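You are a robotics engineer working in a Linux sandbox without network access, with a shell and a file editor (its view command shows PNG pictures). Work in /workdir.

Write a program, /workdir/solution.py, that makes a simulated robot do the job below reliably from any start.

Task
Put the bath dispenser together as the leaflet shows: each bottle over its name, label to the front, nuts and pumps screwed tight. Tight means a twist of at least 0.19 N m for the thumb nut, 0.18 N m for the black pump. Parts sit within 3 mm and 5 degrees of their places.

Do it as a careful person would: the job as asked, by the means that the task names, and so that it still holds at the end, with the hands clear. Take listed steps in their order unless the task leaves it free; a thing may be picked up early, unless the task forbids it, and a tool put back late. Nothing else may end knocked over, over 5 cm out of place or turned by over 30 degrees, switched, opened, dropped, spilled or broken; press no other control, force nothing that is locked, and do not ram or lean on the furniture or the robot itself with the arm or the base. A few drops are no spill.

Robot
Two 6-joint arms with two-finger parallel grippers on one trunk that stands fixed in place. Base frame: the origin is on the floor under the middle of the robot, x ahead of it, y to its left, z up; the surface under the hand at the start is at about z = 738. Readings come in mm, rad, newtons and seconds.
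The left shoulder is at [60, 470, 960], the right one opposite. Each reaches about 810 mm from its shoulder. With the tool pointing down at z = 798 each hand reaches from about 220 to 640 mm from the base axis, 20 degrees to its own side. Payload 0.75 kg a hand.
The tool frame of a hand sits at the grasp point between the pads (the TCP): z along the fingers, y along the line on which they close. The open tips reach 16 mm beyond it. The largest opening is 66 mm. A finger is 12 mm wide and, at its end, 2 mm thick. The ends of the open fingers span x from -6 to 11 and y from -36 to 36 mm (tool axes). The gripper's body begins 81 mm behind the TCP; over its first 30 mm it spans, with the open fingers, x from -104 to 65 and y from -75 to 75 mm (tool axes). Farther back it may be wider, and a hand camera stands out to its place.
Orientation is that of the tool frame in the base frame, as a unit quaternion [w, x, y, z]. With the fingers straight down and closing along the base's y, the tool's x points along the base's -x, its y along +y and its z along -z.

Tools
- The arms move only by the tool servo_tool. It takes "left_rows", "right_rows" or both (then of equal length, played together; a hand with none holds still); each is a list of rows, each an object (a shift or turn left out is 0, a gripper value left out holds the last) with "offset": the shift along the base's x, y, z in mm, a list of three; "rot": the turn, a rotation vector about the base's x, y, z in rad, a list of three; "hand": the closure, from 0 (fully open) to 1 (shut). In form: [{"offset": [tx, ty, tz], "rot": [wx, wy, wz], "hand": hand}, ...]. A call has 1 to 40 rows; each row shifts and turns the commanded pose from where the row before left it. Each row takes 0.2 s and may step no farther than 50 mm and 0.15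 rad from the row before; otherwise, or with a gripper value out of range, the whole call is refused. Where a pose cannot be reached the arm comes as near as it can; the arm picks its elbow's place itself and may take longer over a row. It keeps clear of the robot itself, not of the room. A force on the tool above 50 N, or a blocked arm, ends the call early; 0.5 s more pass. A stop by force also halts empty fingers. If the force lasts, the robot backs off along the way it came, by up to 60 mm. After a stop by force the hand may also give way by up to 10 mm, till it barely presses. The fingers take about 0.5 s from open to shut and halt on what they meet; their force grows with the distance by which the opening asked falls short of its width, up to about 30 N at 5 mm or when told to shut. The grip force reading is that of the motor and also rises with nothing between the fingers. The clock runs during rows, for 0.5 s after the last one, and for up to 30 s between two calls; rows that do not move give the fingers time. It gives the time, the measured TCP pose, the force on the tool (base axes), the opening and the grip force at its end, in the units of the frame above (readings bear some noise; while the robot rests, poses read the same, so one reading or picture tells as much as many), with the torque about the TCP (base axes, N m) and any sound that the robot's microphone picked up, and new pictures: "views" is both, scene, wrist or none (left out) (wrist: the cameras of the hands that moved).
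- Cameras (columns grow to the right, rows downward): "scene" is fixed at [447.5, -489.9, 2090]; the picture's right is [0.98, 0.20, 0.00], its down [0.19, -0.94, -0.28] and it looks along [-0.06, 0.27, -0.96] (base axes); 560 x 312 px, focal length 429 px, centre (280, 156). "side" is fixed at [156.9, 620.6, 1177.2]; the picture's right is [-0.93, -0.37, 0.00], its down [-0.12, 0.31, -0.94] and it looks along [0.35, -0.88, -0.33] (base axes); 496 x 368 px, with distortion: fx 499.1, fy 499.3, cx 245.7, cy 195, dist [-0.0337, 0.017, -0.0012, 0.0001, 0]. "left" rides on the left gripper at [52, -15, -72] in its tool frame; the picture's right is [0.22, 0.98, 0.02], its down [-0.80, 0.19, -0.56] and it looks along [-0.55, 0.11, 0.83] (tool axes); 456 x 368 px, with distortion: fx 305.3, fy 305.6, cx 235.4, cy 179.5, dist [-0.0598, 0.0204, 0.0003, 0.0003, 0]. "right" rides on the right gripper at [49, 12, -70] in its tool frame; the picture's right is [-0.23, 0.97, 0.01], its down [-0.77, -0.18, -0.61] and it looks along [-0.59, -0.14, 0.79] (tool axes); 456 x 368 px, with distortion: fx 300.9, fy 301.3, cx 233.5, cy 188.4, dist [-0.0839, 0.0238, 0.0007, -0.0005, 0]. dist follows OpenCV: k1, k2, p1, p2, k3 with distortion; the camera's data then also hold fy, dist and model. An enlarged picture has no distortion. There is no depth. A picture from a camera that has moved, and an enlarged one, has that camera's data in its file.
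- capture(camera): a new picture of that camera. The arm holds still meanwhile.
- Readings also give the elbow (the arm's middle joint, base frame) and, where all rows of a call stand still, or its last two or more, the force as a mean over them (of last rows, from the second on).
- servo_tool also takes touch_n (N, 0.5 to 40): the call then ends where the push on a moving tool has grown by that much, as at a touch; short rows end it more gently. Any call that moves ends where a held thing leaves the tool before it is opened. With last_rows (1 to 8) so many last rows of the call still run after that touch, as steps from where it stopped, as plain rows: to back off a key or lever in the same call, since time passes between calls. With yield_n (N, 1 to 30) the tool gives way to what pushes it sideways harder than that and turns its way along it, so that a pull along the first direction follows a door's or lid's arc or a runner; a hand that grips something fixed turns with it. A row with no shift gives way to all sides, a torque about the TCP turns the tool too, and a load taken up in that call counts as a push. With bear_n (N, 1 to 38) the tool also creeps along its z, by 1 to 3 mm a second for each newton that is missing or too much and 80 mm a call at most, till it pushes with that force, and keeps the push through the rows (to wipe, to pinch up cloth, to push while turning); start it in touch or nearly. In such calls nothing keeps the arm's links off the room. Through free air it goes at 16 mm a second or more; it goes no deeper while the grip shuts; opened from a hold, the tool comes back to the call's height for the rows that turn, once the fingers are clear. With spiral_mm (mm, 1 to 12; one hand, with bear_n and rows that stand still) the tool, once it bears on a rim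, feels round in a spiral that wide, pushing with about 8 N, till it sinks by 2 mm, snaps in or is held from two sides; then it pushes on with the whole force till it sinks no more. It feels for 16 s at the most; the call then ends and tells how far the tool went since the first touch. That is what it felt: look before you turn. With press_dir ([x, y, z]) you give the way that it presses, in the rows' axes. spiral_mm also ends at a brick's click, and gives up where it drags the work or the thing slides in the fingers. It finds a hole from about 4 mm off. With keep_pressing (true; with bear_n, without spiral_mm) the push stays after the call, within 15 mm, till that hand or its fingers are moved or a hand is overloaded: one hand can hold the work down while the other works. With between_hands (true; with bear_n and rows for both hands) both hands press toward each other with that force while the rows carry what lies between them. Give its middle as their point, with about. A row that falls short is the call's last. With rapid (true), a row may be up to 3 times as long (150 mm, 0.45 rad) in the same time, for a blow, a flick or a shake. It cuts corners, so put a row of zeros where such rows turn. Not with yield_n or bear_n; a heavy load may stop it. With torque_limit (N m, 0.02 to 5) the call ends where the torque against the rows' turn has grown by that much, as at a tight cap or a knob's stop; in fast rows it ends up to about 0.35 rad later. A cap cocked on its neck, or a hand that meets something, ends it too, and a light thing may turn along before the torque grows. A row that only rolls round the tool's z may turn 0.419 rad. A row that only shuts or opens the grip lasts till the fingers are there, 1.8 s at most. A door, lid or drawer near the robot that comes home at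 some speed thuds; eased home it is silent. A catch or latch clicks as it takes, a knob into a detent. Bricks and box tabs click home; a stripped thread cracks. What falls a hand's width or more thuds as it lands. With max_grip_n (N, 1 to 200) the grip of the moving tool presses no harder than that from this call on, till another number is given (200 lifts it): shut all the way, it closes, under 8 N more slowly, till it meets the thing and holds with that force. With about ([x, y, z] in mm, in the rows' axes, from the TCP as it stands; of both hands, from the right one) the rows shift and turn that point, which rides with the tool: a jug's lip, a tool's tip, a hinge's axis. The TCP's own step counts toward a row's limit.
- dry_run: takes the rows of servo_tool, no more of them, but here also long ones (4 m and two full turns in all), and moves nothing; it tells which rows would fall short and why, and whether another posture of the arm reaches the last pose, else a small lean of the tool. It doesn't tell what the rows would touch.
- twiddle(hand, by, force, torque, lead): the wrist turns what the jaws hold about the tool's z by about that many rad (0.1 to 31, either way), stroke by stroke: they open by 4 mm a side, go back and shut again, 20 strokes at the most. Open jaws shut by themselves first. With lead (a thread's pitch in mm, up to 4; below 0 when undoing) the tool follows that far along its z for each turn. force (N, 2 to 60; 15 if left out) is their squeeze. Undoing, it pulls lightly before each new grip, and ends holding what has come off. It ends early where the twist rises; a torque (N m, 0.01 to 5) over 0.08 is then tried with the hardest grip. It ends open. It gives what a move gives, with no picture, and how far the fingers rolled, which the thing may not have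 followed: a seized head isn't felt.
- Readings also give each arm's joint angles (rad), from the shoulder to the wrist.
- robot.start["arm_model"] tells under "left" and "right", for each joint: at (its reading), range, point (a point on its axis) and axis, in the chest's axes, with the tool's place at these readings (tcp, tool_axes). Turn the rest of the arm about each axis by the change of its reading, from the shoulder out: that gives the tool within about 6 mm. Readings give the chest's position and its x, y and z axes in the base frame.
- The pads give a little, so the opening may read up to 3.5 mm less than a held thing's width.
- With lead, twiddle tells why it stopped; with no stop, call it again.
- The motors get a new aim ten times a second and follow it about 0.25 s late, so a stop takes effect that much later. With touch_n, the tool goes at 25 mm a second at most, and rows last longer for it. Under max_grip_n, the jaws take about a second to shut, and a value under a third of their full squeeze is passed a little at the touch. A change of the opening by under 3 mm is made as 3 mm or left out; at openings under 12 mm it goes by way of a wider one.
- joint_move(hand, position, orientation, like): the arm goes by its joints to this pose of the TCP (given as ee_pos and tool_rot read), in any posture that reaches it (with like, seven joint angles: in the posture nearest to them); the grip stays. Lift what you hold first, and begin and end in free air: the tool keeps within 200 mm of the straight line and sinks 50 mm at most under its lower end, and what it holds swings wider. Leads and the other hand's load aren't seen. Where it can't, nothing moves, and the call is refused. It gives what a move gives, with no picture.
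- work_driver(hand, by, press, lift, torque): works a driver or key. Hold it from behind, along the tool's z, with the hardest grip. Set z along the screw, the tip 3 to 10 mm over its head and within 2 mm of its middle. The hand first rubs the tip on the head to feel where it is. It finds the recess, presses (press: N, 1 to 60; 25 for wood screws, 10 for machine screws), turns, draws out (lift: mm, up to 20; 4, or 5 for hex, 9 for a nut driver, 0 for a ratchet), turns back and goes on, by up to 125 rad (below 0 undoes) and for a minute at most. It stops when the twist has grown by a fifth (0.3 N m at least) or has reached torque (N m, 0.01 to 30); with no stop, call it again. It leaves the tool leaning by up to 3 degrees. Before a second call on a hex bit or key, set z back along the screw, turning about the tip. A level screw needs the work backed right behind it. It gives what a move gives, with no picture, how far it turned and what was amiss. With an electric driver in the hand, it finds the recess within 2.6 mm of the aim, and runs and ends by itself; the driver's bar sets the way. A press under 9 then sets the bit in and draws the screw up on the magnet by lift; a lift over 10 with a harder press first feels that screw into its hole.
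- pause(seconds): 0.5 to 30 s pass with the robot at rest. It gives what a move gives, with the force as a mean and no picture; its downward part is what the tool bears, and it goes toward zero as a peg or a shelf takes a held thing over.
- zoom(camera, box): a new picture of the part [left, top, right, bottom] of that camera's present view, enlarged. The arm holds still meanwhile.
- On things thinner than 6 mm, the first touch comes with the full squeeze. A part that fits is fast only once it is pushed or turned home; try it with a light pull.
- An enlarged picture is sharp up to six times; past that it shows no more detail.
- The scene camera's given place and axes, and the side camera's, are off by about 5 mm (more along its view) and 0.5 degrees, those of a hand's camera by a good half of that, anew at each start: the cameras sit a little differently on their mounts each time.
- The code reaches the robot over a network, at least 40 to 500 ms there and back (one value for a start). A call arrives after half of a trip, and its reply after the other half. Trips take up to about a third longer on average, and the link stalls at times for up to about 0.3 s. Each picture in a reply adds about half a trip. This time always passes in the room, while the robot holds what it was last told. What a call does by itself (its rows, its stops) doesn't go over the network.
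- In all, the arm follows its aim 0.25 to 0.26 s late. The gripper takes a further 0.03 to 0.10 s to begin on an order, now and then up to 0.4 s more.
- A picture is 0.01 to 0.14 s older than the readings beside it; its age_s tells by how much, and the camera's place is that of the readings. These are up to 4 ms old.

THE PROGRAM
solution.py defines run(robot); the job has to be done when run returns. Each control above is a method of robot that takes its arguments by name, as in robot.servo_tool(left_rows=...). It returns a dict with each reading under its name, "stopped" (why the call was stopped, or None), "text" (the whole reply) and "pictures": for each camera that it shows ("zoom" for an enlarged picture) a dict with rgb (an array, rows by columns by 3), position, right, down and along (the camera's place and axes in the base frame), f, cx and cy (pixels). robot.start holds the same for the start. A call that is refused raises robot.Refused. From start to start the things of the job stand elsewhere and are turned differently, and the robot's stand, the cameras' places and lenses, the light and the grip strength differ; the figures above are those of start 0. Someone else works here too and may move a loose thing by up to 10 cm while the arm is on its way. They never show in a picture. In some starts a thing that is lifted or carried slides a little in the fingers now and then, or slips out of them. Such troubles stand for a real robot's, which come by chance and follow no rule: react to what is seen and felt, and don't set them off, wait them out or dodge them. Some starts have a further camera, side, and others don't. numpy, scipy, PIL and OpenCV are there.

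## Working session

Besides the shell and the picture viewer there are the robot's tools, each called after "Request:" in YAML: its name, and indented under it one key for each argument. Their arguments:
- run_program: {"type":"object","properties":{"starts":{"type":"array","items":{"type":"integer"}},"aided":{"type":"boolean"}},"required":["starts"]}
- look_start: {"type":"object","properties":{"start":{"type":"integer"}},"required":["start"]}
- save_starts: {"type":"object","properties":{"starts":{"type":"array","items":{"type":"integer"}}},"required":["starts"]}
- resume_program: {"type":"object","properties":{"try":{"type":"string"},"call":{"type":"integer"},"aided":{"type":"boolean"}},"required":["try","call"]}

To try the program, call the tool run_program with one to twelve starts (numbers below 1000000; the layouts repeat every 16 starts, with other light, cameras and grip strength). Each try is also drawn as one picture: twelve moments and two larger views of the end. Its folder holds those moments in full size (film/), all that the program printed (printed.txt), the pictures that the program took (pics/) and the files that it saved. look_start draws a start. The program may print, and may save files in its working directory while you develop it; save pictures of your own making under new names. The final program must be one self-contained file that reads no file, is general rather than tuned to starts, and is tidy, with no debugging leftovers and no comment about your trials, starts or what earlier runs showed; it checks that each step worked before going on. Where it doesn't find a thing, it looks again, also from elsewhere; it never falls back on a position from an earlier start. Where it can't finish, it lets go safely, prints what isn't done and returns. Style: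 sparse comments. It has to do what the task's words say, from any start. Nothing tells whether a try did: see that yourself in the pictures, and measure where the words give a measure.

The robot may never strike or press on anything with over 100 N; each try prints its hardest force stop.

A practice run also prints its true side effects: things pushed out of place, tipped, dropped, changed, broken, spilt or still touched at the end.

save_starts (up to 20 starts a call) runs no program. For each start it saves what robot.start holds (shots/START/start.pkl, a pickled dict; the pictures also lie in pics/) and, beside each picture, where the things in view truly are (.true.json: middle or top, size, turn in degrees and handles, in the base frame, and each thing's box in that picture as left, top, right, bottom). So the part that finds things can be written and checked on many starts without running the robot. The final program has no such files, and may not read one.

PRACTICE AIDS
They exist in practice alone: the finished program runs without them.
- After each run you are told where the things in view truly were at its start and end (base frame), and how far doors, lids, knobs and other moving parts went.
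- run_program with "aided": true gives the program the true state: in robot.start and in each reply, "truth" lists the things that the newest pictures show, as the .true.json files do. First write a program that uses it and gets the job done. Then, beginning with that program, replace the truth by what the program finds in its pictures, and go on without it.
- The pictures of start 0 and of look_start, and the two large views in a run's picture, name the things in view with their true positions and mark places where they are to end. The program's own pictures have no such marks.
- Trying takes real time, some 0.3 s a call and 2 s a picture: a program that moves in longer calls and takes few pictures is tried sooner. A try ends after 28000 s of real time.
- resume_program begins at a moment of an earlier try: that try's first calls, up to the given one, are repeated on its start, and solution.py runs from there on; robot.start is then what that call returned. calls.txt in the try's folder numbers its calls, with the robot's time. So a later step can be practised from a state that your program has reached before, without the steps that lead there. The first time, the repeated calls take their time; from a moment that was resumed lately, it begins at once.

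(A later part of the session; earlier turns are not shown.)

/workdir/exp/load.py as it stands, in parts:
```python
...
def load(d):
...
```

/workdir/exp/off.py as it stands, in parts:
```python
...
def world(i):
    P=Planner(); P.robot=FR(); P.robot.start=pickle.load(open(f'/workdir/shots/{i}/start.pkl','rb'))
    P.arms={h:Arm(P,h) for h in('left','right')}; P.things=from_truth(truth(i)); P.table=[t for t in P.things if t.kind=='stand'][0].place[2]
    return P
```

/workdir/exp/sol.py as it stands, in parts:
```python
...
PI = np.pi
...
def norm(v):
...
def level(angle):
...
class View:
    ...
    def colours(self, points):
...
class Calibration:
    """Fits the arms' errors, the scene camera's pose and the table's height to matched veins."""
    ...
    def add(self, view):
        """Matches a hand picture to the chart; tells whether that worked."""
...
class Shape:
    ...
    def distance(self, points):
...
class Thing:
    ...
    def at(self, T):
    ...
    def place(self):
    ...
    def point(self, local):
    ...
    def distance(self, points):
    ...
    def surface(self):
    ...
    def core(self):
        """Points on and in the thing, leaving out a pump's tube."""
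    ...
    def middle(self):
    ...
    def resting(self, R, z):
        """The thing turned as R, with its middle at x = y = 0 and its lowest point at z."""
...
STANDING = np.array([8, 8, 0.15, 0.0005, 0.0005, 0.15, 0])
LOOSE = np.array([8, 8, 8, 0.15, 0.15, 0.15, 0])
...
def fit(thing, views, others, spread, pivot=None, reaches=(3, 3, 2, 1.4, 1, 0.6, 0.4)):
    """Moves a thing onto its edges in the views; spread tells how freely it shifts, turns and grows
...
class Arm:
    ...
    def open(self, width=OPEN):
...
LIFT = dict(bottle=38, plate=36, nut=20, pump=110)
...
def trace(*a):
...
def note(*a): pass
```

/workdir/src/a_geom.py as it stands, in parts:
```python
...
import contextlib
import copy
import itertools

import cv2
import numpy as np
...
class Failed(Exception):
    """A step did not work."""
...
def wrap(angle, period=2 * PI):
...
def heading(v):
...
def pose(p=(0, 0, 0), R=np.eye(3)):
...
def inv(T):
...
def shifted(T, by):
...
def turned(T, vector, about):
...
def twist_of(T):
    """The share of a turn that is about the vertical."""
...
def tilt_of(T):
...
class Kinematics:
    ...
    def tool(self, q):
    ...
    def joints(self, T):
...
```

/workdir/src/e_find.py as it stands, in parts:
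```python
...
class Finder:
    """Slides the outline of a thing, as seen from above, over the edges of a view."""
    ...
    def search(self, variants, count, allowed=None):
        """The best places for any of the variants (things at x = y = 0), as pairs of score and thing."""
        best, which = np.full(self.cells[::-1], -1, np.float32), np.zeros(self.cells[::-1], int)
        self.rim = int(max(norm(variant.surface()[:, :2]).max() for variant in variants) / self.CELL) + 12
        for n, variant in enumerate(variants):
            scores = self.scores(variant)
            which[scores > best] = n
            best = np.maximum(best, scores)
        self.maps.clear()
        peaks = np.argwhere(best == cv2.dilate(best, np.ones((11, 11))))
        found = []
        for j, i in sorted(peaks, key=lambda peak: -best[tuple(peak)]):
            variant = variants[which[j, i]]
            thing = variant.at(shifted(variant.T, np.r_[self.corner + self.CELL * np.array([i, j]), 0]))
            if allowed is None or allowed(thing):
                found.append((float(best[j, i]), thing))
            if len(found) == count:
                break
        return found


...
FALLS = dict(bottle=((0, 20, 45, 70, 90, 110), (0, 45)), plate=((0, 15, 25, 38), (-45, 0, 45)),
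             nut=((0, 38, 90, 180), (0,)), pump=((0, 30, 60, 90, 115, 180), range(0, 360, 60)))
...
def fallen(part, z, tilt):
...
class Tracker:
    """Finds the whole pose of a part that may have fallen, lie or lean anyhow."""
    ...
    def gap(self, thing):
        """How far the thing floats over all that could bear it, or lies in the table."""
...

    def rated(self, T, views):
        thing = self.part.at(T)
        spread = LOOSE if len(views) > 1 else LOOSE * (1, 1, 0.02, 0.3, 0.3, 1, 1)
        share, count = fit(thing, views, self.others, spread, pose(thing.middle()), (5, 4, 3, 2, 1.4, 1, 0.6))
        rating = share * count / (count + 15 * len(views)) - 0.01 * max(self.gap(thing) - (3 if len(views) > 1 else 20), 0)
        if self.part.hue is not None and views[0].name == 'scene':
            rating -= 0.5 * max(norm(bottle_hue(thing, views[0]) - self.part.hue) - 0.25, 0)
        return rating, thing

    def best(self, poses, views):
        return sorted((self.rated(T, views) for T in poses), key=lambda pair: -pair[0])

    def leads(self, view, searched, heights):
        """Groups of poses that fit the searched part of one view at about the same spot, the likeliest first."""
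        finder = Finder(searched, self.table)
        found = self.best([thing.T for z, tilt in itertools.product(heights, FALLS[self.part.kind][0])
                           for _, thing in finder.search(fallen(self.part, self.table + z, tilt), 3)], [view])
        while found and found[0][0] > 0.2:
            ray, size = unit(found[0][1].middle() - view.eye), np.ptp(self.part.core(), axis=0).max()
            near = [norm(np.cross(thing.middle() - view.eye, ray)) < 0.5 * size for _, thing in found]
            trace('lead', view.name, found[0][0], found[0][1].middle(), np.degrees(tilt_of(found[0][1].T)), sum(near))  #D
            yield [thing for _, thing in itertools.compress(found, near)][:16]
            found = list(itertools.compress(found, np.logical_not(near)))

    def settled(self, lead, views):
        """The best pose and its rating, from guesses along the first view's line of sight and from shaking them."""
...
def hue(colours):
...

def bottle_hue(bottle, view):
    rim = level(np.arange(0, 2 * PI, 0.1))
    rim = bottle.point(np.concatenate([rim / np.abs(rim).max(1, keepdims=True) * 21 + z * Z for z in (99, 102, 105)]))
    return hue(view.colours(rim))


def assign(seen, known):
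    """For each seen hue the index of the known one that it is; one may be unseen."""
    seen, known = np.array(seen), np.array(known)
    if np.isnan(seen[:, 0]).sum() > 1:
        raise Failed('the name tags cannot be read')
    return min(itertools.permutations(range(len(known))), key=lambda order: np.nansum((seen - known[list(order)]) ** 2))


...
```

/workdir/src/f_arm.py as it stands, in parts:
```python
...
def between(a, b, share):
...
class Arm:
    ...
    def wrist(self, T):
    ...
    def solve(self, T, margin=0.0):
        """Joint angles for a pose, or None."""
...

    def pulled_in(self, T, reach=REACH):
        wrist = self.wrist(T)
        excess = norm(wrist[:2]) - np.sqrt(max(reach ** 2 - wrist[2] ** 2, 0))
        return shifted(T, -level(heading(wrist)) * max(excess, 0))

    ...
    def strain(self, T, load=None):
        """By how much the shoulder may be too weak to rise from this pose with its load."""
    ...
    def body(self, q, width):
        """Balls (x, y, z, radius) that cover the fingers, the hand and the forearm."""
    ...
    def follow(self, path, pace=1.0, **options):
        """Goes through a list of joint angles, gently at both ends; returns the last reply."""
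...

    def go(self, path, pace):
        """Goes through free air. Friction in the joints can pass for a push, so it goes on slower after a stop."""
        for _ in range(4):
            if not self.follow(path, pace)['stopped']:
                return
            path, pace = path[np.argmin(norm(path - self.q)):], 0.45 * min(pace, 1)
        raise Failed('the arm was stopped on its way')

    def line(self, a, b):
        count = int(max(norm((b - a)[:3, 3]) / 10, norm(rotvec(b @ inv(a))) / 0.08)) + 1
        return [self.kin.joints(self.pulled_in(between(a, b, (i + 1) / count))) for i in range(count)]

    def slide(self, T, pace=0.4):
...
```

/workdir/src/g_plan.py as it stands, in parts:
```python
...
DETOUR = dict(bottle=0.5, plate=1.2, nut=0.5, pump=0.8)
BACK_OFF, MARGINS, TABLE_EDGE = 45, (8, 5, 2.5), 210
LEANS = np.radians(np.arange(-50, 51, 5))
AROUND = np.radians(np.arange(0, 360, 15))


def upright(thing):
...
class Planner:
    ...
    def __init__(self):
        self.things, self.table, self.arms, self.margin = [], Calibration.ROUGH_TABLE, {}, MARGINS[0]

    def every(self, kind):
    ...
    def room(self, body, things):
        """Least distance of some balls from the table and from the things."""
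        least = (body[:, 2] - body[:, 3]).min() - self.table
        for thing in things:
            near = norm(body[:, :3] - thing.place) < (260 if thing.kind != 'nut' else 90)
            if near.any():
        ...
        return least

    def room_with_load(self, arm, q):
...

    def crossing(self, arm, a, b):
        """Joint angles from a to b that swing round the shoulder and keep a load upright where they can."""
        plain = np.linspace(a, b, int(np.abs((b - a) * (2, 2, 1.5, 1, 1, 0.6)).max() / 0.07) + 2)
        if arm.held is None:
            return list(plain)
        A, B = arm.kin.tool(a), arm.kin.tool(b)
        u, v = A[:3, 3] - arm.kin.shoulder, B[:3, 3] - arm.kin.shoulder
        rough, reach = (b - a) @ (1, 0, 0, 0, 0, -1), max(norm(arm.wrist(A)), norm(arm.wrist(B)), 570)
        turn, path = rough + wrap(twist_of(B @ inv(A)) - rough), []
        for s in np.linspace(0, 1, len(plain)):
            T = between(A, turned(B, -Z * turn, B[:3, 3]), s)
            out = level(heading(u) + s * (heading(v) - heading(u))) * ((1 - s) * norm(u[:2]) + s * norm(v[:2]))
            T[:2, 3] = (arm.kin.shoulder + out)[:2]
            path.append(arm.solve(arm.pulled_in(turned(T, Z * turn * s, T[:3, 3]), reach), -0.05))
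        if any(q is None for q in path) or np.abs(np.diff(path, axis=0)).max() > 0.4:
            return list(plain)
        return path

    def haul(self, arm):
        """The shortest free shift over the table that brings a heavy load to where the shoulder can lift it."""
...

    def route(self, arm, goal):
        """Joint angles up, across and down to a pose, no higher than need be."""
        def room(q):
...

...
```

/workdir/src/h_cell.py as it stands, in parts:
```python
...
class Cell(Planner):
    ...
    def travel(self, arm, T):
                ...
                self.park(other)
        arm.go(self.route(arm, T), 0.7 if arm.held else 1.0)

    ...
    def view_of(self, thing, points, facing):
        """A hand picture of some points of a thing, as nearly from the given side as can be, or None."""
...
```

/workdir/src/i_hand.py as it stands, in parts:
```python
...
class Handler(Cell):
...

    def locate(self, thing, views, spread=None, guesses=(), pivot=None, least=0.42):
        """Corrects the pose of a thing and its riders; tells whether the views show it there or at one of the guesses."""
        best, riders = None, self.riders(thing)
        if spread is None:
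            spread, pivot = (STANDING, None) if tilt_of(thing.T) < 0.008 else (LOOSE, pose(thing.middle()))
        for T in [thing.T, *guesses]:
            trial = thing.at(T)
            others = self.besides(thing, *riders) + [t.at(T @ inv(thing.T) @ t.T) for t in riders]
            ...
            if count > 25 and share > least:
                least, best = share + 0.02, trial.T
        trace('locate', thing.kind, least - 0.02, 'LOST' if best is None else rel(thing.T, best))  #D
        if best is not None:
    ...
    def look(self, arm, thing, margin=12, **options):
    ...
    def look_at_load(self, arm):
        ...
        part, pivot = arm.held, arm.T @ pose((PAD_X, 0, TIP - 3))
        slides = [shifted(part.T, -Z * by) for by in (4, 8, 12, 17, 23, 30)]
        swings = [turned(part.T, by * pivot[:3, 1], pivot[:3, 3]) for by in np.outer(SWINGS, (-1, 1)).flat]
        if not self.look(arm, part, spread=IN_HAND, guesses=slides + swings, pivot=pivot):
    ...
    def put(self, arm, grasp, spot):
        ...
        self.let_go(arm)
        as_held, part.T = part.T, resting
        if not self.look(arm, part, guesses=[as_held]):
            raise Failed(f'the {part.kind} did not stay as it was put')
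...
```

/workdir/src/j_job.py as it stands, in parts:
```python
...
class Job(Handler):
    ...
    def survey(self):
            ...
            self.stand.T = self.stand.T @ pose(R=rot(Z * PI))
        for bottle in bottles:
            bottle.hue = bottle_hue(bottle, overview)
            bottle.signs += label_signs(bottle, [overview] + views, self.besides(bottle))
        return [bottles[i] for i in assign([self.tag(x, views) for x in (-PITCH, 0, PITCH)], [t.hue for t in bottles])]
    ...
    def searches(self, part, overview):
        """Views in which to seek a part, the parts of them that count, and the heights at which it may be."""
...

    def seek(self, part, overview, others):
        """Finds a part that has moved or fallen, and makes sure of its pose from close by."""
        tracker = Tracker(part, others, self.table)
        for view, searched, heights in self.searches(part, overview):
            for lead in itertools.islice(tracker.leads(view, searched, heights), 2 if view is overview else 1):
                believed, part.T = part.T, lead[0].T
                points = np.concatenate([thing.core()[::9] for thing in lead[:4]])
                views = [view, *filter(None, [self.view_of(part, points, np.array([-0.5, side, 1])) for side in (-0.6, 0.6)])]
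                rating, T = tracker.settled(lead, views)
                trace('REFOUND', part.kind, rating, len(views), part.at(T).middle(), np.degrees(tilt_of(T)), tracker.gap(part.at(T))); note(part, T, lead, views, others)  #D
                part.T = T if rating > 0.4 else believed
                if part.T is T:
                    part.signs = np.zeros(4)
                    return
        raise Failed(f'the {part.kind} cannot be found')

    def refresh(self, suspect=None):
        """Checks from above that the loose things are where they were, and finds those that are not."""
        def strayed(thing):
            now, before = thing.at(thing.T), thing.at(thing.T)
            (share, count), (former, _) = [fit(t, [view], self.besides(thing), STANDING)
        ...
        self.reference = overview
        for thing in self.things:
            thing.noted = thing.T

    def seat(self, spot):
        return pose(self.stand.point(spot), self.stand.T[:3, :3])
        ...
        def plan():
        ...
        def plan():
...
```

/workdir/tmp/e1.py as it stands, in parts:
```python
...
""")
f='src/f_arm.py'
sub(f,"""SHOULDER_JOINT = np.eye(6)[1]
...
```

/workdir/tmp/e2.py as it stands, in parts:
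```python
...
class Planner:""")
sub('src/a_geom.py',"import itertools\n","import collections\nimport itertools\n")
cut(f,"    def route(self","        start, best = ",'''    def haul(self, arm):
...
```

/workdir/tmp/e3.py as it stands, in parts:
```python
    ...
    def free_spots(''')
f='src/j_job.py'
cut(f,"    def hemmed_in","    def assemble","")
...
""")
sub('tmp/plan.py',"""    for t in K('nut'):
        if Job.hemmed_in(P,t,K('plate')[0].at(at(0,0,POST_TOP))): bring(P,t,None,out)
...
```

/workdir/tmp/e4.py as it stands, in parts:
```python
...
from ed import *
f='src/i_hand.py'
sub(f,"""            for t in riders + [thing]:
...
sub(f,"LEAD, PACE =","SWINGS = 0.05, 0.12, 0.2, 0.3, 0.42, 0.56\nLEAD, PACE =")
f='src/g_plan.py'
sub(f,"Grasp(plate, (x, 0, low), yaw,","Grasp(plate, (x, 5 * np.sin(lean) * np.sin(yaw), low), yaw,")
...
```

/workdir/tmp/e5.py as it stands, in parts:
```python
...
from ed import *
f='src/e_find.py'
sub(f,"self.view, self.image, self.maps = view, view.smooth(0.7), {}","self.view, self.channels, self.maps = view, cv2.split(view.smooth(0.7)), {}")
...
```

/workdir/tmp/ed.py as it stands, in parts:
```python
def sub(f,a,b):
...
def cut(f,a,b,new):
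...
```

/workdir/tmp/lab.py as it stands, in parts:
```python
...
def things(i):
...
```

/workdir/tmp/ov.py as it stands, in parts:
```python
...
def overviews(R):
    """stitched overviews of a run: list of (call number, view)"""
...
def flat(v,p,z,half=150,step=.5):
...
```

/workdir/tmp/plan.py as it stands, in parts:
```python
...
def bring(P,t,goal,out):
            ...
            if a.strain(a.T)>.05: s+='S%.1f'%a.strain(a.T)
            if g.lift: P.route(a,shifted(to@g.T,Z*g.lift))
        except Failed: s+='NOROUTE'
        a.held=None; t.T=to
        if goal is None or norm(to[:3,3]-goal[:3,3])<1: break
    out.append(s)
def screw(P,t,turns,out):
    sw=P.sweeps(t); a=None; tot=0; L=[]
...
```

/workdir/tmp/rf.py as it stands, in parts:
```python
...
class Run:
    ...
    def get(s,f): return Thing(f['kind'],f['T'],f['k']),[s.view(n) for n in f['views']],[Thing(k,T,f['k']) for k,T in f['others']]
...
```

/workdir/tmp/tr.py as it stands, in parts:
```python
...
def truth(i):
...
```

```bash
cd /workdir && cat > tmp/hue.py <<'E'
import sys; sys.path[:0]=['/workdir/exp','/workdir/tmp']
from ov import *
def tone(t,v):
    if t.kind=='bottle':
        rim=level(np.arange(0,2*PI,.1)); p=t.point(np.concatenate([rim/np.abs(rim).max(1,keepdims=True)*21+z*Z for z in(99,102,105)]))
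    else: c=t.core(); p=c[len(c)//2:]
    return np.median(np.log(v.colours(p)+8),0)
for s in sys.argv[1:]:
    R=Run('022_start'+s); O=overviews(R); N=pickle.load(open(f'runs/022_start{s}/notes.pkl','rb'))
    first={}
    tr=[e['r']['truth'] for e in R.L[:20] if e['r'].get('truth')]
    W=world(int(s))
    for t in W.things:
        if t.kind in LIFT: first.setdefault(t.kind,[]).append(tone(t,O[1][1]))
    print(s,{k:[(round(x.mean(),2),(x-x.mean()).round(2).tolist()) for x in v[:3 if k=='bottle' else 1]] for k,v in first.items()})
    for n in N:
        v=[o for c,o in O if c<=n['n']][-1]; x=tone(Thing(n['kind'],n['T'],n['k']),v)
        if n['hue'] is not None: print('  ',n['n'],'bottle',norm(x-x.mean()-n['hue']).round(2),[norm(x-x.mean()-f+f.mean()).round(2) for f in first['bottle']])
        else: f=first[n['kind']][0]; print('  ',n['n'],n['kind'],norm(x-x.mean()-f+f.mean()).round(2),(x.mean()-f.mean()).round(2))
E
python3 tmp/hue.py 4 14 15 21 2>&1 | sed 's/np.float64//g'
```

```text
4 {'pump': [((4.24), [0.07, -0.0, -0.06])], 'bottle': [((4.43), [-0.22, 0.29, -0.07]), ((5.18), [0.1, 0.01, -0.11]), ((4.28), [0.79, 0.16, -0.94])], 'plate': [((4.9), [0.05, -0.0, -0.05])], 'nut': [((4.75), [0.5, 0.3, -0.8])]}
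   141 bottle 0.01 [(0.42), (0.01), (1.09)]
   147 bottle 0.17 [(1.16), (0.92), (0.18)]
   150 bottle 1.07 [(0.43), (0.01), (1.08)]
   165 bottle 0.18 [(1.18), (0.91), (0.18)]
   168 bottle 1.07 [(0.42), (0.02), (1.08)]
   183 bottle 0.05 [(1.29), (1.03), (0.06)]
   192 bottle 1.07 [(0.43), (0.01), (1.08)]
14 {'pump': [((3.58), [0.06, 0.0, -0.06])], 'bottle': [((4.45), [-0.06, 0.14, -0.08]), ((5.1), [0.08, 0.0, -0.08]), ((4.45), [0.45, -0.03, -0.42])], 'plate': [((4.76), [0.07, -0.0, -0.07])], 'nut': [((4.92), [0.4, 0.08, -0.48])]}
   149 bottle 0.01 [(0.81), (0.67), (0.17)]
   280 bottle 0.01 [(0.04), (0.21), (0.62)]
   280 bottle 0.23 [(0.05), (0.23), (0.64)]
   280 nut 0.7 -0.69
   344 bottle 0.21 [(0.04), (0.22), (0.62)]
   390 bottle 0.03 [(0.06), (0.23), (0.64)]
   390 bottle 0.26 [(0.07), (0.26), (0.65)]
15 {'pump': [((3.77), [0.06, 0.02, -0.08])], 'bottle': [((4.24), [-0.25, 0.3, -0.05]), ((4.97), [0.05, 0.05, -0.1]), ((4.2), [0.68, 0.15, -0.83])], 'plate': [((4.87), [0.03, 0.04, -0.06])], 'nut': [((4.47), [0.66, 0.44, -1.1])]}
   112 bottle 0.01 [(1.25), (1.0), (0.04)]
   156 bottle 0.02 [(1.23), (0.98), (0.01)]
   389 plate 0.02 -0.08
   471 nut 1.32 -0.23
   488 nut 1.31 -0.22
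   503 nut 1.31 -0.24
   553 nut 0.03 -0.17
   694 pump 0.03 0.16
   716 pump 0.05 0.05
   738 pump 0.03 0.07
21 {'pump': [((4.16), [0.09, -0.01, -0.08])], 'bottle': [((4.57), [-0.26, 0.28, -0.01]), ((5.09), [0.12, 0.03, -0.15]), ((4.26), [0.87, 0.35, -1.22])], 'plate': [((4.92), [0.1, -0.0, -0.09])], 'nut': [((5.1), [0.41, 0.22, -0.63])]}
   322 bottle 0.08 [(0.5), (0.05), (1.3)]
   511 plate 0.01 0.41
   600 nut 0.2 -0.16
   669 nut 0.81 -0.97
   680 nut 0.77 -1.01
   691 nut 0.83 -0.97
   737 pump 0.03 -0.63
   743 pump 0.03 -0.52
   749 pump 0.04 -0.63
   755 pump 0.02 -0.14
   780 pump 0.04 -0.61
   814 pump 0.04 -0.64
   880 pump 0.03 -0.44
   901 pump 0.01 -0.5
   922 pump 0.01 -0.44
   975 pump 0.0 -0.34
   996 pump 0.02 -0.4
   1017 pump 0.01 -0.41
```

```bash
cd /workdir && cp -r src tmp/src022 && cat > tmp/e.py <<'E'
import sys; sys.path[:0]=['tmp']
from ed import *
sub('src/a_geom.py','import copy\nimport itertools','import copy\nimport functools\nimport heapq\nimport itertools')
# tracker
cut('src/e_find.py','    def rated(self, T, views):','    def best(self','''    def discord(self, thing, view):
        """How far the colour at a pose is from the part's own."""
        off = norm(hue_of(thing, view) - self.part.hue) - 0.08 - 0.2 * norm(self.part.hue)
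        return np.clip(2 * off, 0, 0.4) * (view.name == 'scene')

    def rated(self, T, views):
        thing = self.part.at(T)
        spread = LOOSE if len(views) > 1 else LOOSE * (1, 1, 0.02, 0.3, 0.3, 1, 1)
        share, count = fit(thing, views, self.others, spread, pose(thing.middle()), (5, 4, 3, 2, 1.4, 1, 0.6))
        sunk = np.mean(np.min([other.distance(thing.core()) for other in self.others], 0) < -4)
        floating = max(self.gap(thing) - (3 if len(views) > 1 else 20), 0)
        doubt = 0.01 * floating + max(sunk - 0.2, 0) + self.discord(thing, views[0])
        return share * count / (count + 15 * len(views)) - doubt, thing

''')
sub('src/e_find.py','''        finder = Finder(searched, self.table)
        found = self.best([thing.T for z, tilt in itertools.product(heights, FALLS[self.part.kind][0])
                           for _, thing in finder.search(fallen(self.part, self.table + z, tilt), 3)], [view])
''','''        finder, found = Finder(searched, self.table), []
        for z, tilt in itertools.product(heights, FALLS[self.part.kind][0]):
            found += finder.search(fallen(self.part, self.table + z, tilt), 3, lambda t: self.discord(t, view) < 0.3)
        found = self.best([thing.T for _, thing in found], [view])
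''')
sub('src/e_find.py','key=lambda peak: -best[tuple(peak)]):','key=lambda peak: -best[tuple(peak)])[:600]:')
cut('src/e_find.py','def bottle_hue(','def assign(','''def hue_of(part, view):
    if part.kind != 'bottle':
        return hue(view.colours((part.core() + part.middle()) / 2))
    rim = level(np.arange(0, 2 * PI, 0.1))
    rim *= 21 / np.abs(rim).max(1, keepdims=True)
    return hue(view.colours(part.point(np.concatenate([rim + z * Z for z in (99, 102, 105)]))))


''')
sub('src/e_find.py',"return hue(view.colours((part.core() + part.middle()) / 2))","return hue(view.colours(np.split(part.core(), 2)[1]))")
sub('src/j_job.py','''        for bottle in bottles:
            bottle.hue = bottle_hue(bottle, overview)
''','''        for thing in self.things:
            thing.hue = hue_of(thing, overview)
        for bottle in bottles:
''')
cut('src/j_job.py','    def seek(self','    def refresh(','''    def seek(self, part, overview, others):
        """Finds a part that has moved or fallen, and makes sure of its pose from close by."""
        tracker, best = Tracker(part, others, self.table), (0.0, part.T)
        for view, searched, heights in self.searches(part, overview):
            for lead in itertools.islice(tracker.leads(view, searched, heights), 3 if view is overview else 1):
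                believed, part.T = part.T, lead[0].T
                points = np.concatenate([thing.core()[::9] for thing in lead[:4]])
                views = [view, *filter(None, [self.view_of(part, points, np.array([-0.5, side, 1])) for side in (-0.6, 0.6)])]
                part.T = believed
                if len(views) > 1:
                    best = max(best, tracker.settled(lead, views), key=lambda pair: pair[0])
                    trace('REFOUND', part.kind, best[0], len(views), part.at(best[1]).middle(), np.degrees(tilt_of(best[1])), tracker.gap(part.at(best[1]))); note(part, best[1], lead, views, others)  #D
                if best[0] > 0.5:
                    break
            if best[0] > 0.37:
                part.T, part.signs = best[1], np.zeros(4)
                return
        raise Failed(f'the {part.kind} cannot be found')

''')
# seating
sub('src/i_hand.py','''        as_held, part.T = part.T, resting
        if not self.look(arm, part, guesses=[as_held]):''','''        caught, part.T = [part.T] * int(part.place[2] > resting[2, 3] + 3), resting
        if not self.look(arm, part, guesses=caught):''')
sub('src/i_hand.py','''        if spread is None:
            spread, pivot = (STANDING, None) if tilt_of(thing.T) < 0.008 else (LOOSE, pose(thing.middle()))
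''','''        if spread is None:
            spread, pivot = (STANDING, None) if tilt_of(thing.T) < 0.008 else (LOOSE, pose(thing.middle()))
        least = least or (0.33 if thing.kind == 'bottle' else 0.42)
''')
sub('src/i_hand.py','pivot=None, least=0.42):','pivot=None, least=None):')
sub('src/i_hand.py','''                least, best = share + 0.02, trial.T
        trace('locate', thing.kind, least - 0.02,''','''                least, best = share + (0.065 if T is thing.T else 0.02), trial.T
            if least > 0.8:
                break
        trace('locate', thing.kind, least - 0.065,''')
sub('src/i_hand.py','''for by in (4, 8, 12, 17, 23, 30)]
''','''for by in (4, 8, 12, 17, 23, 30, 38)]
        slides = [T for T in slides if part.at(T).distance(pivot[None, :3, 3]) < 4]
''')
# deck, go
sub('src/g_plan.py','BACK_OFF, MARGINS, TABLE_EDGE = 45, (8, 5, 2.5), 210','BACK_OFF, MARGINS, TABLE_EDGE = 45, (8, 5, 2.5), 210\nTRUNK_FRONT, TRUNK_TOP = 185, 845')
sub('src/g_plan.py','''        """Least distance of some balls from the table and from the things."""
        least = (body[:, 2] - body[:, 3]).min() - self.table
''','''        """Least distance of some balls from the table, the robot's trunk and the things."""
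        x, _, z, radius = body.T
        least = (np.minimum(z - self.table, np.maximum(x - TRUNK_FRONT, z - TRUNK_TOP)) - radius).min()
''')
cut('src/f_arm.py','    def go(self, path, pace):','    def line(','''    def go(self, path, pace):
        """Goes through free air. Friction in the joints can pass for a push, so it goes on slower after a stop."""
        for tried in range(4):
            before = self.T
            if not self.follow(path, pace)['stopped']:
                return
            if tried and norm((self.T - before)[:3, 3]) < 4:
                break
            path, pace = path[np.argmin(norm(path - self.q)):], 0.45 * min(pace, 1)
        raise Failed('the arm was stopped on its way')

''')
# low route
cut('src/g_plan.py','    def crossing(self','    def haul(','''    def crossing(self, arm, a, b):
        """Joint angles from a to b that swing round the shoulder and keep a load upright where they can."""
        plain = np.linspace(a, b, int(np.abs((b - a) * (2, 2, 1.5, 1, 1, 0.6)).max() / 0.07) + 2)
        if arm.held is None:
            return list(plain)
        A, B = arm.kin.tool(a), arm.kin.tool(b)
        u, v = A[:3, 3] - arm.kin.shoulder, B[:3, 3] - arm.kin.shoulder
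        reach, path = max(norm(arm.wrist(A)), norm(arm.wrist(B)), 570), []
        for s in np.linspace(0, 1, len(plain)):
            T = arm.midway(a, b, s)
            out = level(heading(u) + s * (heading(v) - heading(u))) * ((1 - s) * norm(u[:2]) + s * norm(v[:2]))
            T[:2, 3] = (arm.kin.shoulder + out)[:2]
            path.append(arm.solve(arm.pulled_in(T, reach), -0.05))
        if any(q is None for q in path) or np.abs(np.diff(path, axis=0)).max() > 0.4:
            return list(plain)
        return path

''')
sub('src/f_arm.py','    def pulled_in(self','''    def midway(self, a, b, share):
        """The tool's pose on the straight way between two postures, turned the way round that the joints allow."""
        A, B, rough = self.kin.tool(a), self.kin.tool(b), (b - a) @ (1, 0, 0, 0, 0, -1)
        turn = rough + wrap(twist_of(B @ inv(A)) - rough)
        T = between(A, turned(B, -Z * turn, B[:3, 3]), share)
        return turned(T, Z * turn * share, T[:3, 3])

    def pulled_in(self''')
sub('src/g_plan.py','''    def route(self, arm, goal):
''','''    def low_route(self, arm, goal):
        """Joint angles that carry a load low over the table, round things rather than over them, or None."""
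        start, last = arm.kin.tool(arm.q), arm.kin.joints(goal)
        shift = (goal - start)[:3, 3]
        end, height = np.round(shift / GRID), arm.held.surface()[:, 2].min() - self.table
        if tilt_of(goal @ inv(start)) > 0.3 or not end[:2].any():
            return None

        @functools.lru_cache(None)
        def state(*cell):
            gone, ahead = norm(cell[:2]), norm(end[:2] - cell[:2])
            share = np.clip(1.2 * gone / (gone + ahead) - 0.1, 0, 1)
            T = arm.midway(arm.q, last, share)
            T[:3, 3] = start[:3, 3] + GRID * np.array(cell) + share * (shift - GRID * end)
            q = arm.solve(T, 0.03 if gone and ahead else -0.05)
            return q, -1 if q is None else self.room_with_load(arm, q), arm.strain(T)

        def passable(a, b):
            (p, *_), (q, room, strain) = state(*a), state(*b)
            at_an_end = a[:2] == b[:2] and a[:2] in ((0, 0), tuple(end[:2]))
            return (room > (1 if at_an_end else 15) and np.abs(q - p)[3] < 0.5
                    and (q[1] >= p[1] or strain <= arm.strain(start))
                    and (at_an_end or min(state(*a)[1], state(*np.add(a, b) / 2)[1]) > 15))

        queue, seen = [(0.0, 0.0, [(0, 0, 0)] * 2)], set()
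        while queue and len(seen) < 700:
            _, cost, cells = heapq.heappop(queue)
            cell = cells[-1]
            if cell in seen or not passable(*cells[-2:]):
                continue
            if cell == tuple(end):
                return [state(*c)[0] for a, b in zip(cells, cells[1:]) for c in (np.add(a, b) / 2, b)]
            seen.add(cell)
            toll = 1 + (height + GRID * cell[2]) / 40 + max(28 - state(*cell)[1], 0) / 4
            for step in STEPS:
                to, total = cell + step, cost + toll * norm(step * (1, 1, 0.5))
                if to[2] >= min(end[2], 0):
                    estimate = (2 + min(height, height + shift[2]) / 40) * norm(end - to)
                    heapq.heappush(queue, (total + estimate, total, cells + [tuple(to)]))
        return None

    def route(self, arm, goal):
''')
sub('src/g_plan.py','AROUND = np.radians(np.arange(0, 360, 15))\n','''AROUND = np.radians(np.arange(0, 360, 15))
GRID, STEPS = 25, np.array([step for step in itertools.product((-1, 0, 1), repeat=3) if any(step)])
''')
sub('src/h_cell.py','''        arm.go(self.route(arm, T), 0.7 if arm.held else 1.0)''','''        path = arm.held and self.low_route(arm, T)
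        trace('LOW', path and len(path)) if arm.held else 0  #D
        arm.go(path or self.route(arm, T), 0.6 if arm.held else 1.0)''')
sub('tmp/plan.py',"            if g.lift: P.route(a,shifted(to@g.T,Z*g.lift))\n","""            if g.lift:
                t.T=a.T@a.grip; G=shifted(to@g.T,Z*(g.lift+4)); t1=time.time(); p=P.low_route(a,G); t1=time.time()-t1; o=P.route(a,G)
                def stat(p):
                    Q=np.array([a.q]+list(p)); c=np.array([(a.kin.tool(q)@a.grip)[:3,3] for q in Q]); d=norm(np.diff(c,axis=0)); return '%d/%d'%(d.sum(),(d*(c[1:,2]-P.table)).sum()/d.sum())
                if os.environ.get('LOW'): s+='[%s>%s %.0fs]'%(stat(o),p and stat(p),t1)
""")
E
python3 tmp/e.py && python3 build.py - && LOW=1 tmp/par.sh tmp/plan.py
```

```text
0 bo:L35H60[602/136>585/38 1s]R0[212/59>219/67 0s] bo:R0[470/144>256/59 0s] bo:L0[151/38>157/38 0s]R0[554/150>362/49 0s] pl:R10@35[283/155>245/138 0s] nu:R15[404/143>358/99 1s](18R20) nu:R5[309/134>267/115 0s](7R0) pu:R10[428/258>None 2s](6R8) pu:R0[332/257>321/255 0s](3R0) pu:R0[263/256>279/240 0s](3R0) 20s
1 bo:L50H60[560/136>360/63 0s]R20[190/61>190/71 0s] bo:L0[616/138>484/40 0s]R0[260/81>224/69 0s] bo:L0[144/40>157/40 0s]R0[455/144>287/85 1s] pl:R35@26S0.1[282/158>246/147 0s] nu:R30[573/168>None 1s](22L25) nu:R5[256/129>214/117 0s](7R0) pu:R30[460/267>459/248 0s](9LR35) pu:R15[371/267>370/246 0s](9R8) pu:R0[329/265>306/240 0s](3R0) 23s
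2 bo:L-40[569/139>583/46 0s] bo:L20[400/127>268/59 0s] bo:L25[582/135>366/39 0s]R0[429/131>None 2s] pl:R40@110hS0.4[670/157>None 2s]R15@25[366/155>298/133 1s] nu:R-5[514/115>381/50 0s]L10[425/144>349/97 1s](18L20) nu:R20[278/131>219/114 0s](7R0) pu:R50[445/262>466/240 0s](8L40) pu:R30[410/261>369/252 0s](8LR40) pu:R15[353/261>372/238 0s](8R20) 38s
3 bo:R25[182/60>187/64 0s] bo:L0[646/137>433/38 0s]R5[180/59>189/67 0s] bo:L0[361/60>318/38 0s]R0[401/127>214/61 0s] pl:R30@34[243/142>232/140 0s] nu:R0[259/60>239/47 0s]L15[323/136>255/112 0s](20L25) nu:R0[254/126>203/111 0s](7R0) pu:R30[467/257>None 1s](8LR40) pu:R15[375/256>None 1s](6R20) pu:R0[316/255>None 1s](4R0) 29s
4 bo:L15[581/155>None 2s] bo:L15[686/156>446/40 0s]R20[365/114>247/65 0s] bo:L15[77/40>77/40 0s]R-5[432/130>262/53 0s] pl:L25@127D47L35@36S0.3[313/162>271/152 0s] nu:R50[587/133>421/54 0s]L5[317/136>256/111 1s](17L8) nu:R30[233/124>214/117 0s](7R0) pu:R45[622/328>441/232 0s](10LR40) pu:R30[379/268>345/256 0s](10R35) pu:R20[313/267>276/239 0s](9R20) 43s
5 bo:L-25H59[644/137>551/39 0s]R5[228/77>206/61 0s] bo:L0[538/131>385/79 0s]R0[412/127>254/59 0s] bo:L0[115/37>124/37 0s]R0[535/147>323/52 0s] pl:R5@105h[607/152>532/114 1s]R0@0[392/155>316/127 1s] nu:R15[435/143>419/90 1s](18L20) nu:R0[256/126>219/116 0s](7R0) pu:R15[423/251>None 1s](8R20) pu:R5[364/251>379/233 0s](3R0) pu:R0[316/250>297/243 0s](3R0) 26s
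6 bo:L0[453/131>None 2s] bo:L50H10[725/155>565/63 1s]L15[383/113>229/56 0s] bo:L0[615/135>399/37 0s]R30[394/124>239/54 0s] pl:R40@105hs[607/152>493/116 1s]L20@0[324/149>264/130 1s] nu:R0[300/61>253/39 0s]L0[360/138>273/112 1s](7L0) nu:R45[353/79>276/45 0s]R10[349/137>288/101 1s](18R15) pu:R40[419/251>386/239 0s](3L0) pu:R40[385/250>348/246 0s](9LR35) pu:R30[321/250>333/236 0s](7R40) 66s
7 bo:L0[609/120>428/38 0s]L35[462/130>299/60 0s] bo:L-35[639/154>558/54 1s] bo:L0[166/38>179/38 0s]R10[542/150>298/51 0s] pl:L35@108h[621/154>508/109 1s]R25@15[367/155>304/124 1s] nu:R-5[448/98>341/48 0s]L15[437/144>380/90 1s](20L20) nu:R-25!![470/146>None 0s](7R0) pu:R50[470/257>473/236 1s](11L40) pu:R35[372/256>347/253 0s](14LR40) pu:R20[272/255>267/232 0s](8R20) 68s
8 bo:L10[487/131>295/40 0s]R0[307/99>218/68 0s] bo:L35H100[503/134>330/40 0s]R0[414/131>250/62 0s] bo:L20[172/40>204/40 0s]R0[489/148>277/55 0s] pl:R10@26[316/163>262/144 0s] nu:R15[520/166>None 2s](18R15) nu:R5[255/129>213/118 0s](7R0) pu:R5[491/270>493/235 0s](3R0) pu:R0[373/269>382/240 0s](4R0) pu:R0[300/268>268/246 0s](3R0) 18s
9 bo:L15[558/137>431/41 0s]R15[270/83>234/62 0s] bo:L0[128/42>139/42 0s]R10[423/133>260/61 0s] bo:L45H60[328/63>308/45 0s]R0[530/152>324/59 0s] pl:R25@27[311/164>277/151 0s] nu:R25[427/160>337/98 1s](22R35) nu:R15[225/124>222/117 0s](7R0) pu:R25[508/277>510/248 0s](9R40) pu:R10[381/276>397/239 0s](3R0) pu:R0[287/275>256/254 0s](3R0) 18s
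10 bo:L10[445/145>234/74 0s] bo:L-30[570/154>466/71 1s] bo:L0[215/41>223/41 0s]R5[414/131>248/64 0s] pl:L35@116h[591/156>498/137 1s]R20@0[334/155>286/136 1s] nu:R5[396/83>305/37 0s]L0[290/134>242/117 1s](7L0) nu:R25[298/136>254/119 0s](7R0) pu:R35[504/274>466/248 0s](8L35) pu:R25[383/274>358/269 0s](6R40) pu:R10[285/272>273/264 0s](4R0) 34s
11 bo:L40[306/117>150/70 0s] bo:L35[396/61>378/44 0s]R20[346/98>265/56 0s] bo:L0[444/39>465/39 0s]R0[506/147>262/53 0s] pl:R5@109hs[568/151>503/127 1s]R20@0[346/153>285/129 1s] nu:R15[329/62>307/45 0s]L15[352/139>290/105 1s](22L20) nu:R30[243/125>203/116 0s](7R0) pu:R40[442/260>465/234 0s](9L40) pu:R25[367/259>388/239 0s](7R40) pu:R10[305/259>None 1s](6R15) 46s
12 bo:L0[323/36>339/36 0s]R0[394/125>213/59 0s] bo:L15[196/57>161/36 0s]R0[428/128>258/57 0s] bo:R50S0.7[472/114>340/69 0s]R0[482/131>318/52 0s] nu:R20[729/138>528/46 0s] pl:R0@33[293/144>294/136 0s] nu:R0[328/135>224/100 0s](7R0) nu:R0[327/135>256/111 1s](7R0) pu:R0[458/248>443/234 0s](3R0) pu:R0[364/247>346/243 1s](4R0) pu:R0[288/246>298/228 0s](3R0) 27s
13 bo:L-35H50[543/135>498/100 1s]L10[187/61>191/63 0s] bo:L5[492/132>290/50 0s]R5[288/97>199/64 0s] bo:L0[251/40>264/40 0s]R0[405/129>215/67 0s] pl:R-15@0S0.1[588/153>521/140 1s]R-5@0[343/153>335/151 0s] nu:R30[452/161>383/87 1s](7L0) nu:R35[237/125>273/134 0s](7R0) pu:R30[445/267>434/246 0s](9LR30) pu:R15[392/266>372/255 0s](8R20) pu:R0[364/265>369/248 0s](3R0) 46s
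14 bo:L0[276/37>285/37 0s]R15[501/131>370/54 0s] bo:L55nH60S1.0[654/137>486/71 1s]R0[364/97>287/51 0s] bo:R10[463/131>358/71 1s] nu:R10[659/135>464/54 0s] pl:R20@24[608/152>466/115 1s]R0@0[372/152>284/123 1s] nu:R25[420/142>324/95 1s](31R30) nu:R0[269/128>194/105 0s](7R0) pu:R25[452/249>470/226 1s](10R35) pu:R10[374/249>394/234 1s](3R0) pu:R0[321/248>307/239 0s](3R0) 35s
15 bo:L0[427/126>359/80 1s] bo:L15[630/137>641/44 2s] bo:L0[148/36>157/36 0s]R0[429/128>235/54 0s] pl:L15@114D48sL25@33[298/144>269/133 0s] nu:R5[483/112>338/44 0s]L0[386/140>318/96 1s](7L0) nu:R0[313/133>243/109 0s](7R0) pu:R40[454/245>475/219 0s](7L8) pu:R25[388/244>391/224 0s](10LR35) pu:R40[347/244>370/220 0s](6R15) 43s
```

```bash
cd /workdir && cat > tmp/lf.py <<'E'
import sys; sys.path[:0]=['/workdir/exp','/workdir/tmp']
from off import *
names=set()
for i in range(16):
    T=truth(i); names|={t['name'] for t in T}
    L=[t for t in T if 'leaflet' in t['name']]; P=[t for t in T if t['name'].endswith('plate')][0]
    print(i,[(np.round(t['centre']).tolist(),np.round(t['size']).tolist(),t['yaw'],t['tilt']) for t in L],'plate',P['centre'],P['yaw'])
print(names)
E
python3 tmp/lf.py
```

```text
0 [] plate [595.0, -132.0, 752.0] -105.0
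1 [([749.0, -93.0, 863.0], [388.0, 178.0, 245.0], -100.0, 0)] plate [596.0, -80.0, 754.0] -97.0
2 [] plate [668.0, -75.0, 755.0] -79.0
3 [] plate [602.0, -56.0, 764.0] -107.0
4 [] plate [613.0, 11.0, 761.0] -73.0
5 [] plate [596.0, -119.0, 759.0] -88.0
6 [] plate [644.0, -56.0, 756.0] 100.0
7 [] plate [655.0, 85.0, 756.0] 81.0
8 [] plate [532.0, -263.0, 759.0] -119.0
9 [] plate [630.0, -190.0, 760.0] -110.0
10 [] plate [616.0, 42.0, 748.0] -92.0
11 [] plate [632.0, -80.0, 748.0] -109.0
12 [] plate [602.0, -196.0, 760.0] 77.0
13 [] plate [587.0, -117.0, 760.0] 60.0
14 [] plate [590.0, -244.0, 749.0] 65.0
15 [] plate [608.0, 50.0, 752.0] 88.0
{'plate rest', 'locking plate', 'pump block', 'black pump', 'leaflet', 'slate dispenser stand', 'body wash bottle', 'thumb nut', 'conditioner bottle', 'shampoo bottle'}
```

View /workdir/start0/pics/000_side.png

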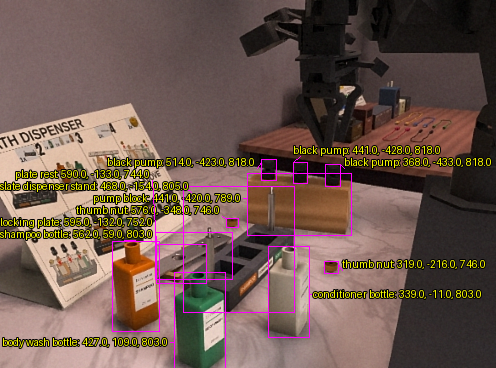

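```bash
cd /workdir && cat > tmp/lf2.py <<'E'
import sys; sys.path[:0]=['/workdir/exp','/workdir/tmp']
from ov import *
import glob,json
for f in sorted(glob.glob('shots/*/pics/*.true.json')):
    j=json.load(open(f)); j=j if isinstance(j,list) else j.get('things',[])
    for t in j:
        if 'leaflet' in t['name']: print(f.split('/')[1],t['centre'],t['size'],t['yaw'],t['foot_top_z'])
ims=[]
for d in '019_start2 019_start13 019_start7 020_start8 020_start28 019_start14'.split():
    R=Run(d); v=overviews(R)[1][1]
    ims.append(flat(v,(650,-80),745,350,1.75))
cv2.imwrite('tmp/m.png',np.vstack([np.hstack(ims[:3]),np.hstack(ims[3:])]))
E
python3 tmp/lf2.py | sort -n | uniq | head -20
```

```text
1 [749.0, -93.0, 863.0] [388.0, 178.0, 245.0] -100.0 [740.0, 985.0]
```

View /workdir/tmp/m.png

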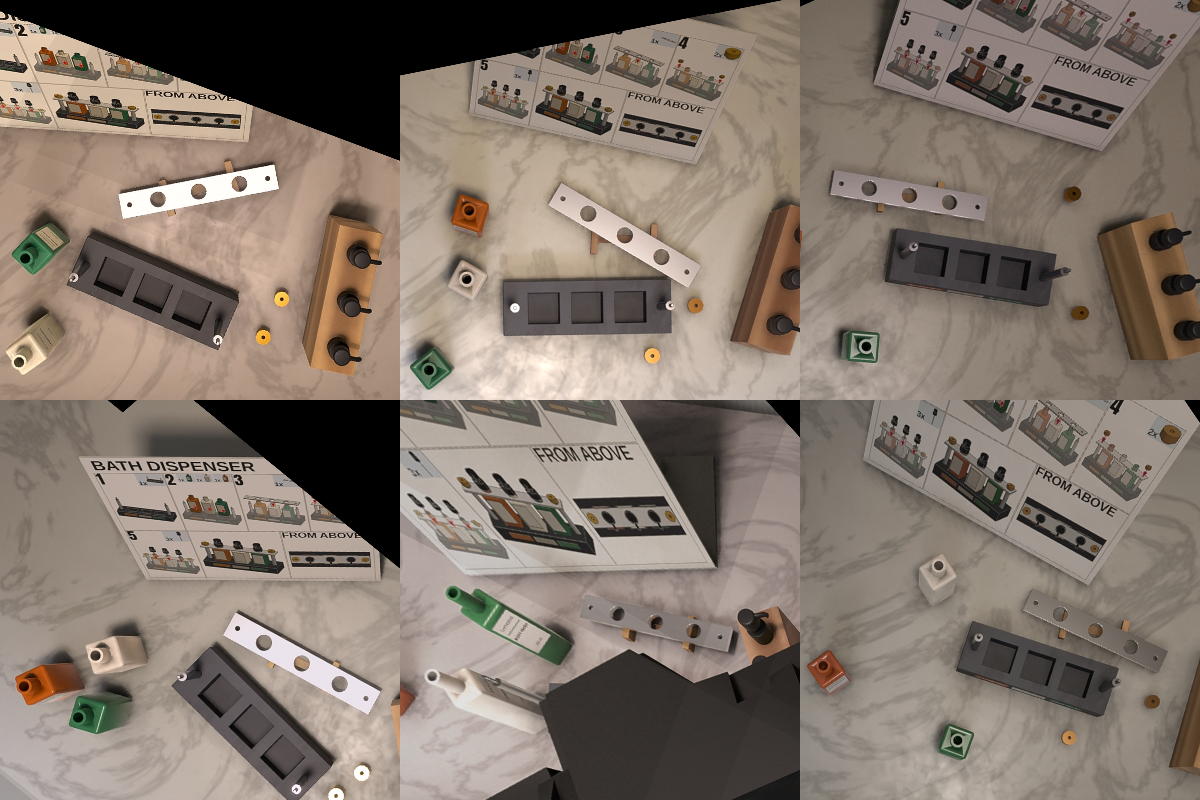

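```bash
cd /workdir && cat > tmp/e.py <<'E'
import sys; sys.path[:0]=['tmp']
from ed import *
sub('src/g_plan.py','''        """Least distance of some balls from the table, the robot's trunk and the things."""
        x, _, z, radius = body.T
        least = (np.minimum(z - self.table, np.maximum(x - TRUNK_FRONT, z - TRUNK_TOP)) - radius).min()
''','''        """Least distance of some balls from the table, the trunk, the things and the leaflet that leans behind them."""
        x, _, z, radius = body.T
        gaps = z - self.table, np.maximum(x - TRUNK_FRONT, z - TRUNK_TOP), self.farthest + 25 + 0.6 * (z - self.table) - x
        least = np.min(gaps - radius)
''')
sub('src/g_plan.py','''        self.things, self.table, self.arms, self.margin = [], Calibration.ROUGH_TABLE, {}, MARGINS[0]
''','''        self.things, self.table, self.arms = [], Calibration.ROUGH_TABLE, {}
        self.margin, self.farthest = MARGINS[0], 600.0
''')
sub('src/j_job.py','''            thing.noted = thing.T
''','''            thing.noted, self.farthest = thing.T, max(self.farthest, thing.surface()[:, 0].max())
''')
sub('exp/off.py','    return P','    P.farthest=max(t.surface()[:,0].max() for t in P.things)\n    return P')
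E
python3 tmp/e.py && ./dev.sh && grep -h SCREWED runs/0{17,18,19,20}_*/trace.txt | cut -d' ' -f4- | sed -E 's/ +/ /g' | awk '{print $1,$2,$3,$NF}' | sort | tr '\n' ';' | cut -c1-2500
```

```text
nut 2 5.09 125.98];nut 2 5.69 126.13];nut 2 6.2 125.84];nut 2 6.45 125.85];nut 2 6.67 125.07];nut 2 6.72 ];pump 2 1.73 131.81];pump 2 1.73 131.81];pump 2 1.73 131.92];pump 2 1.79 132.34];pump 2 1.79 132.37];pump 2 1.79 132.63];
```

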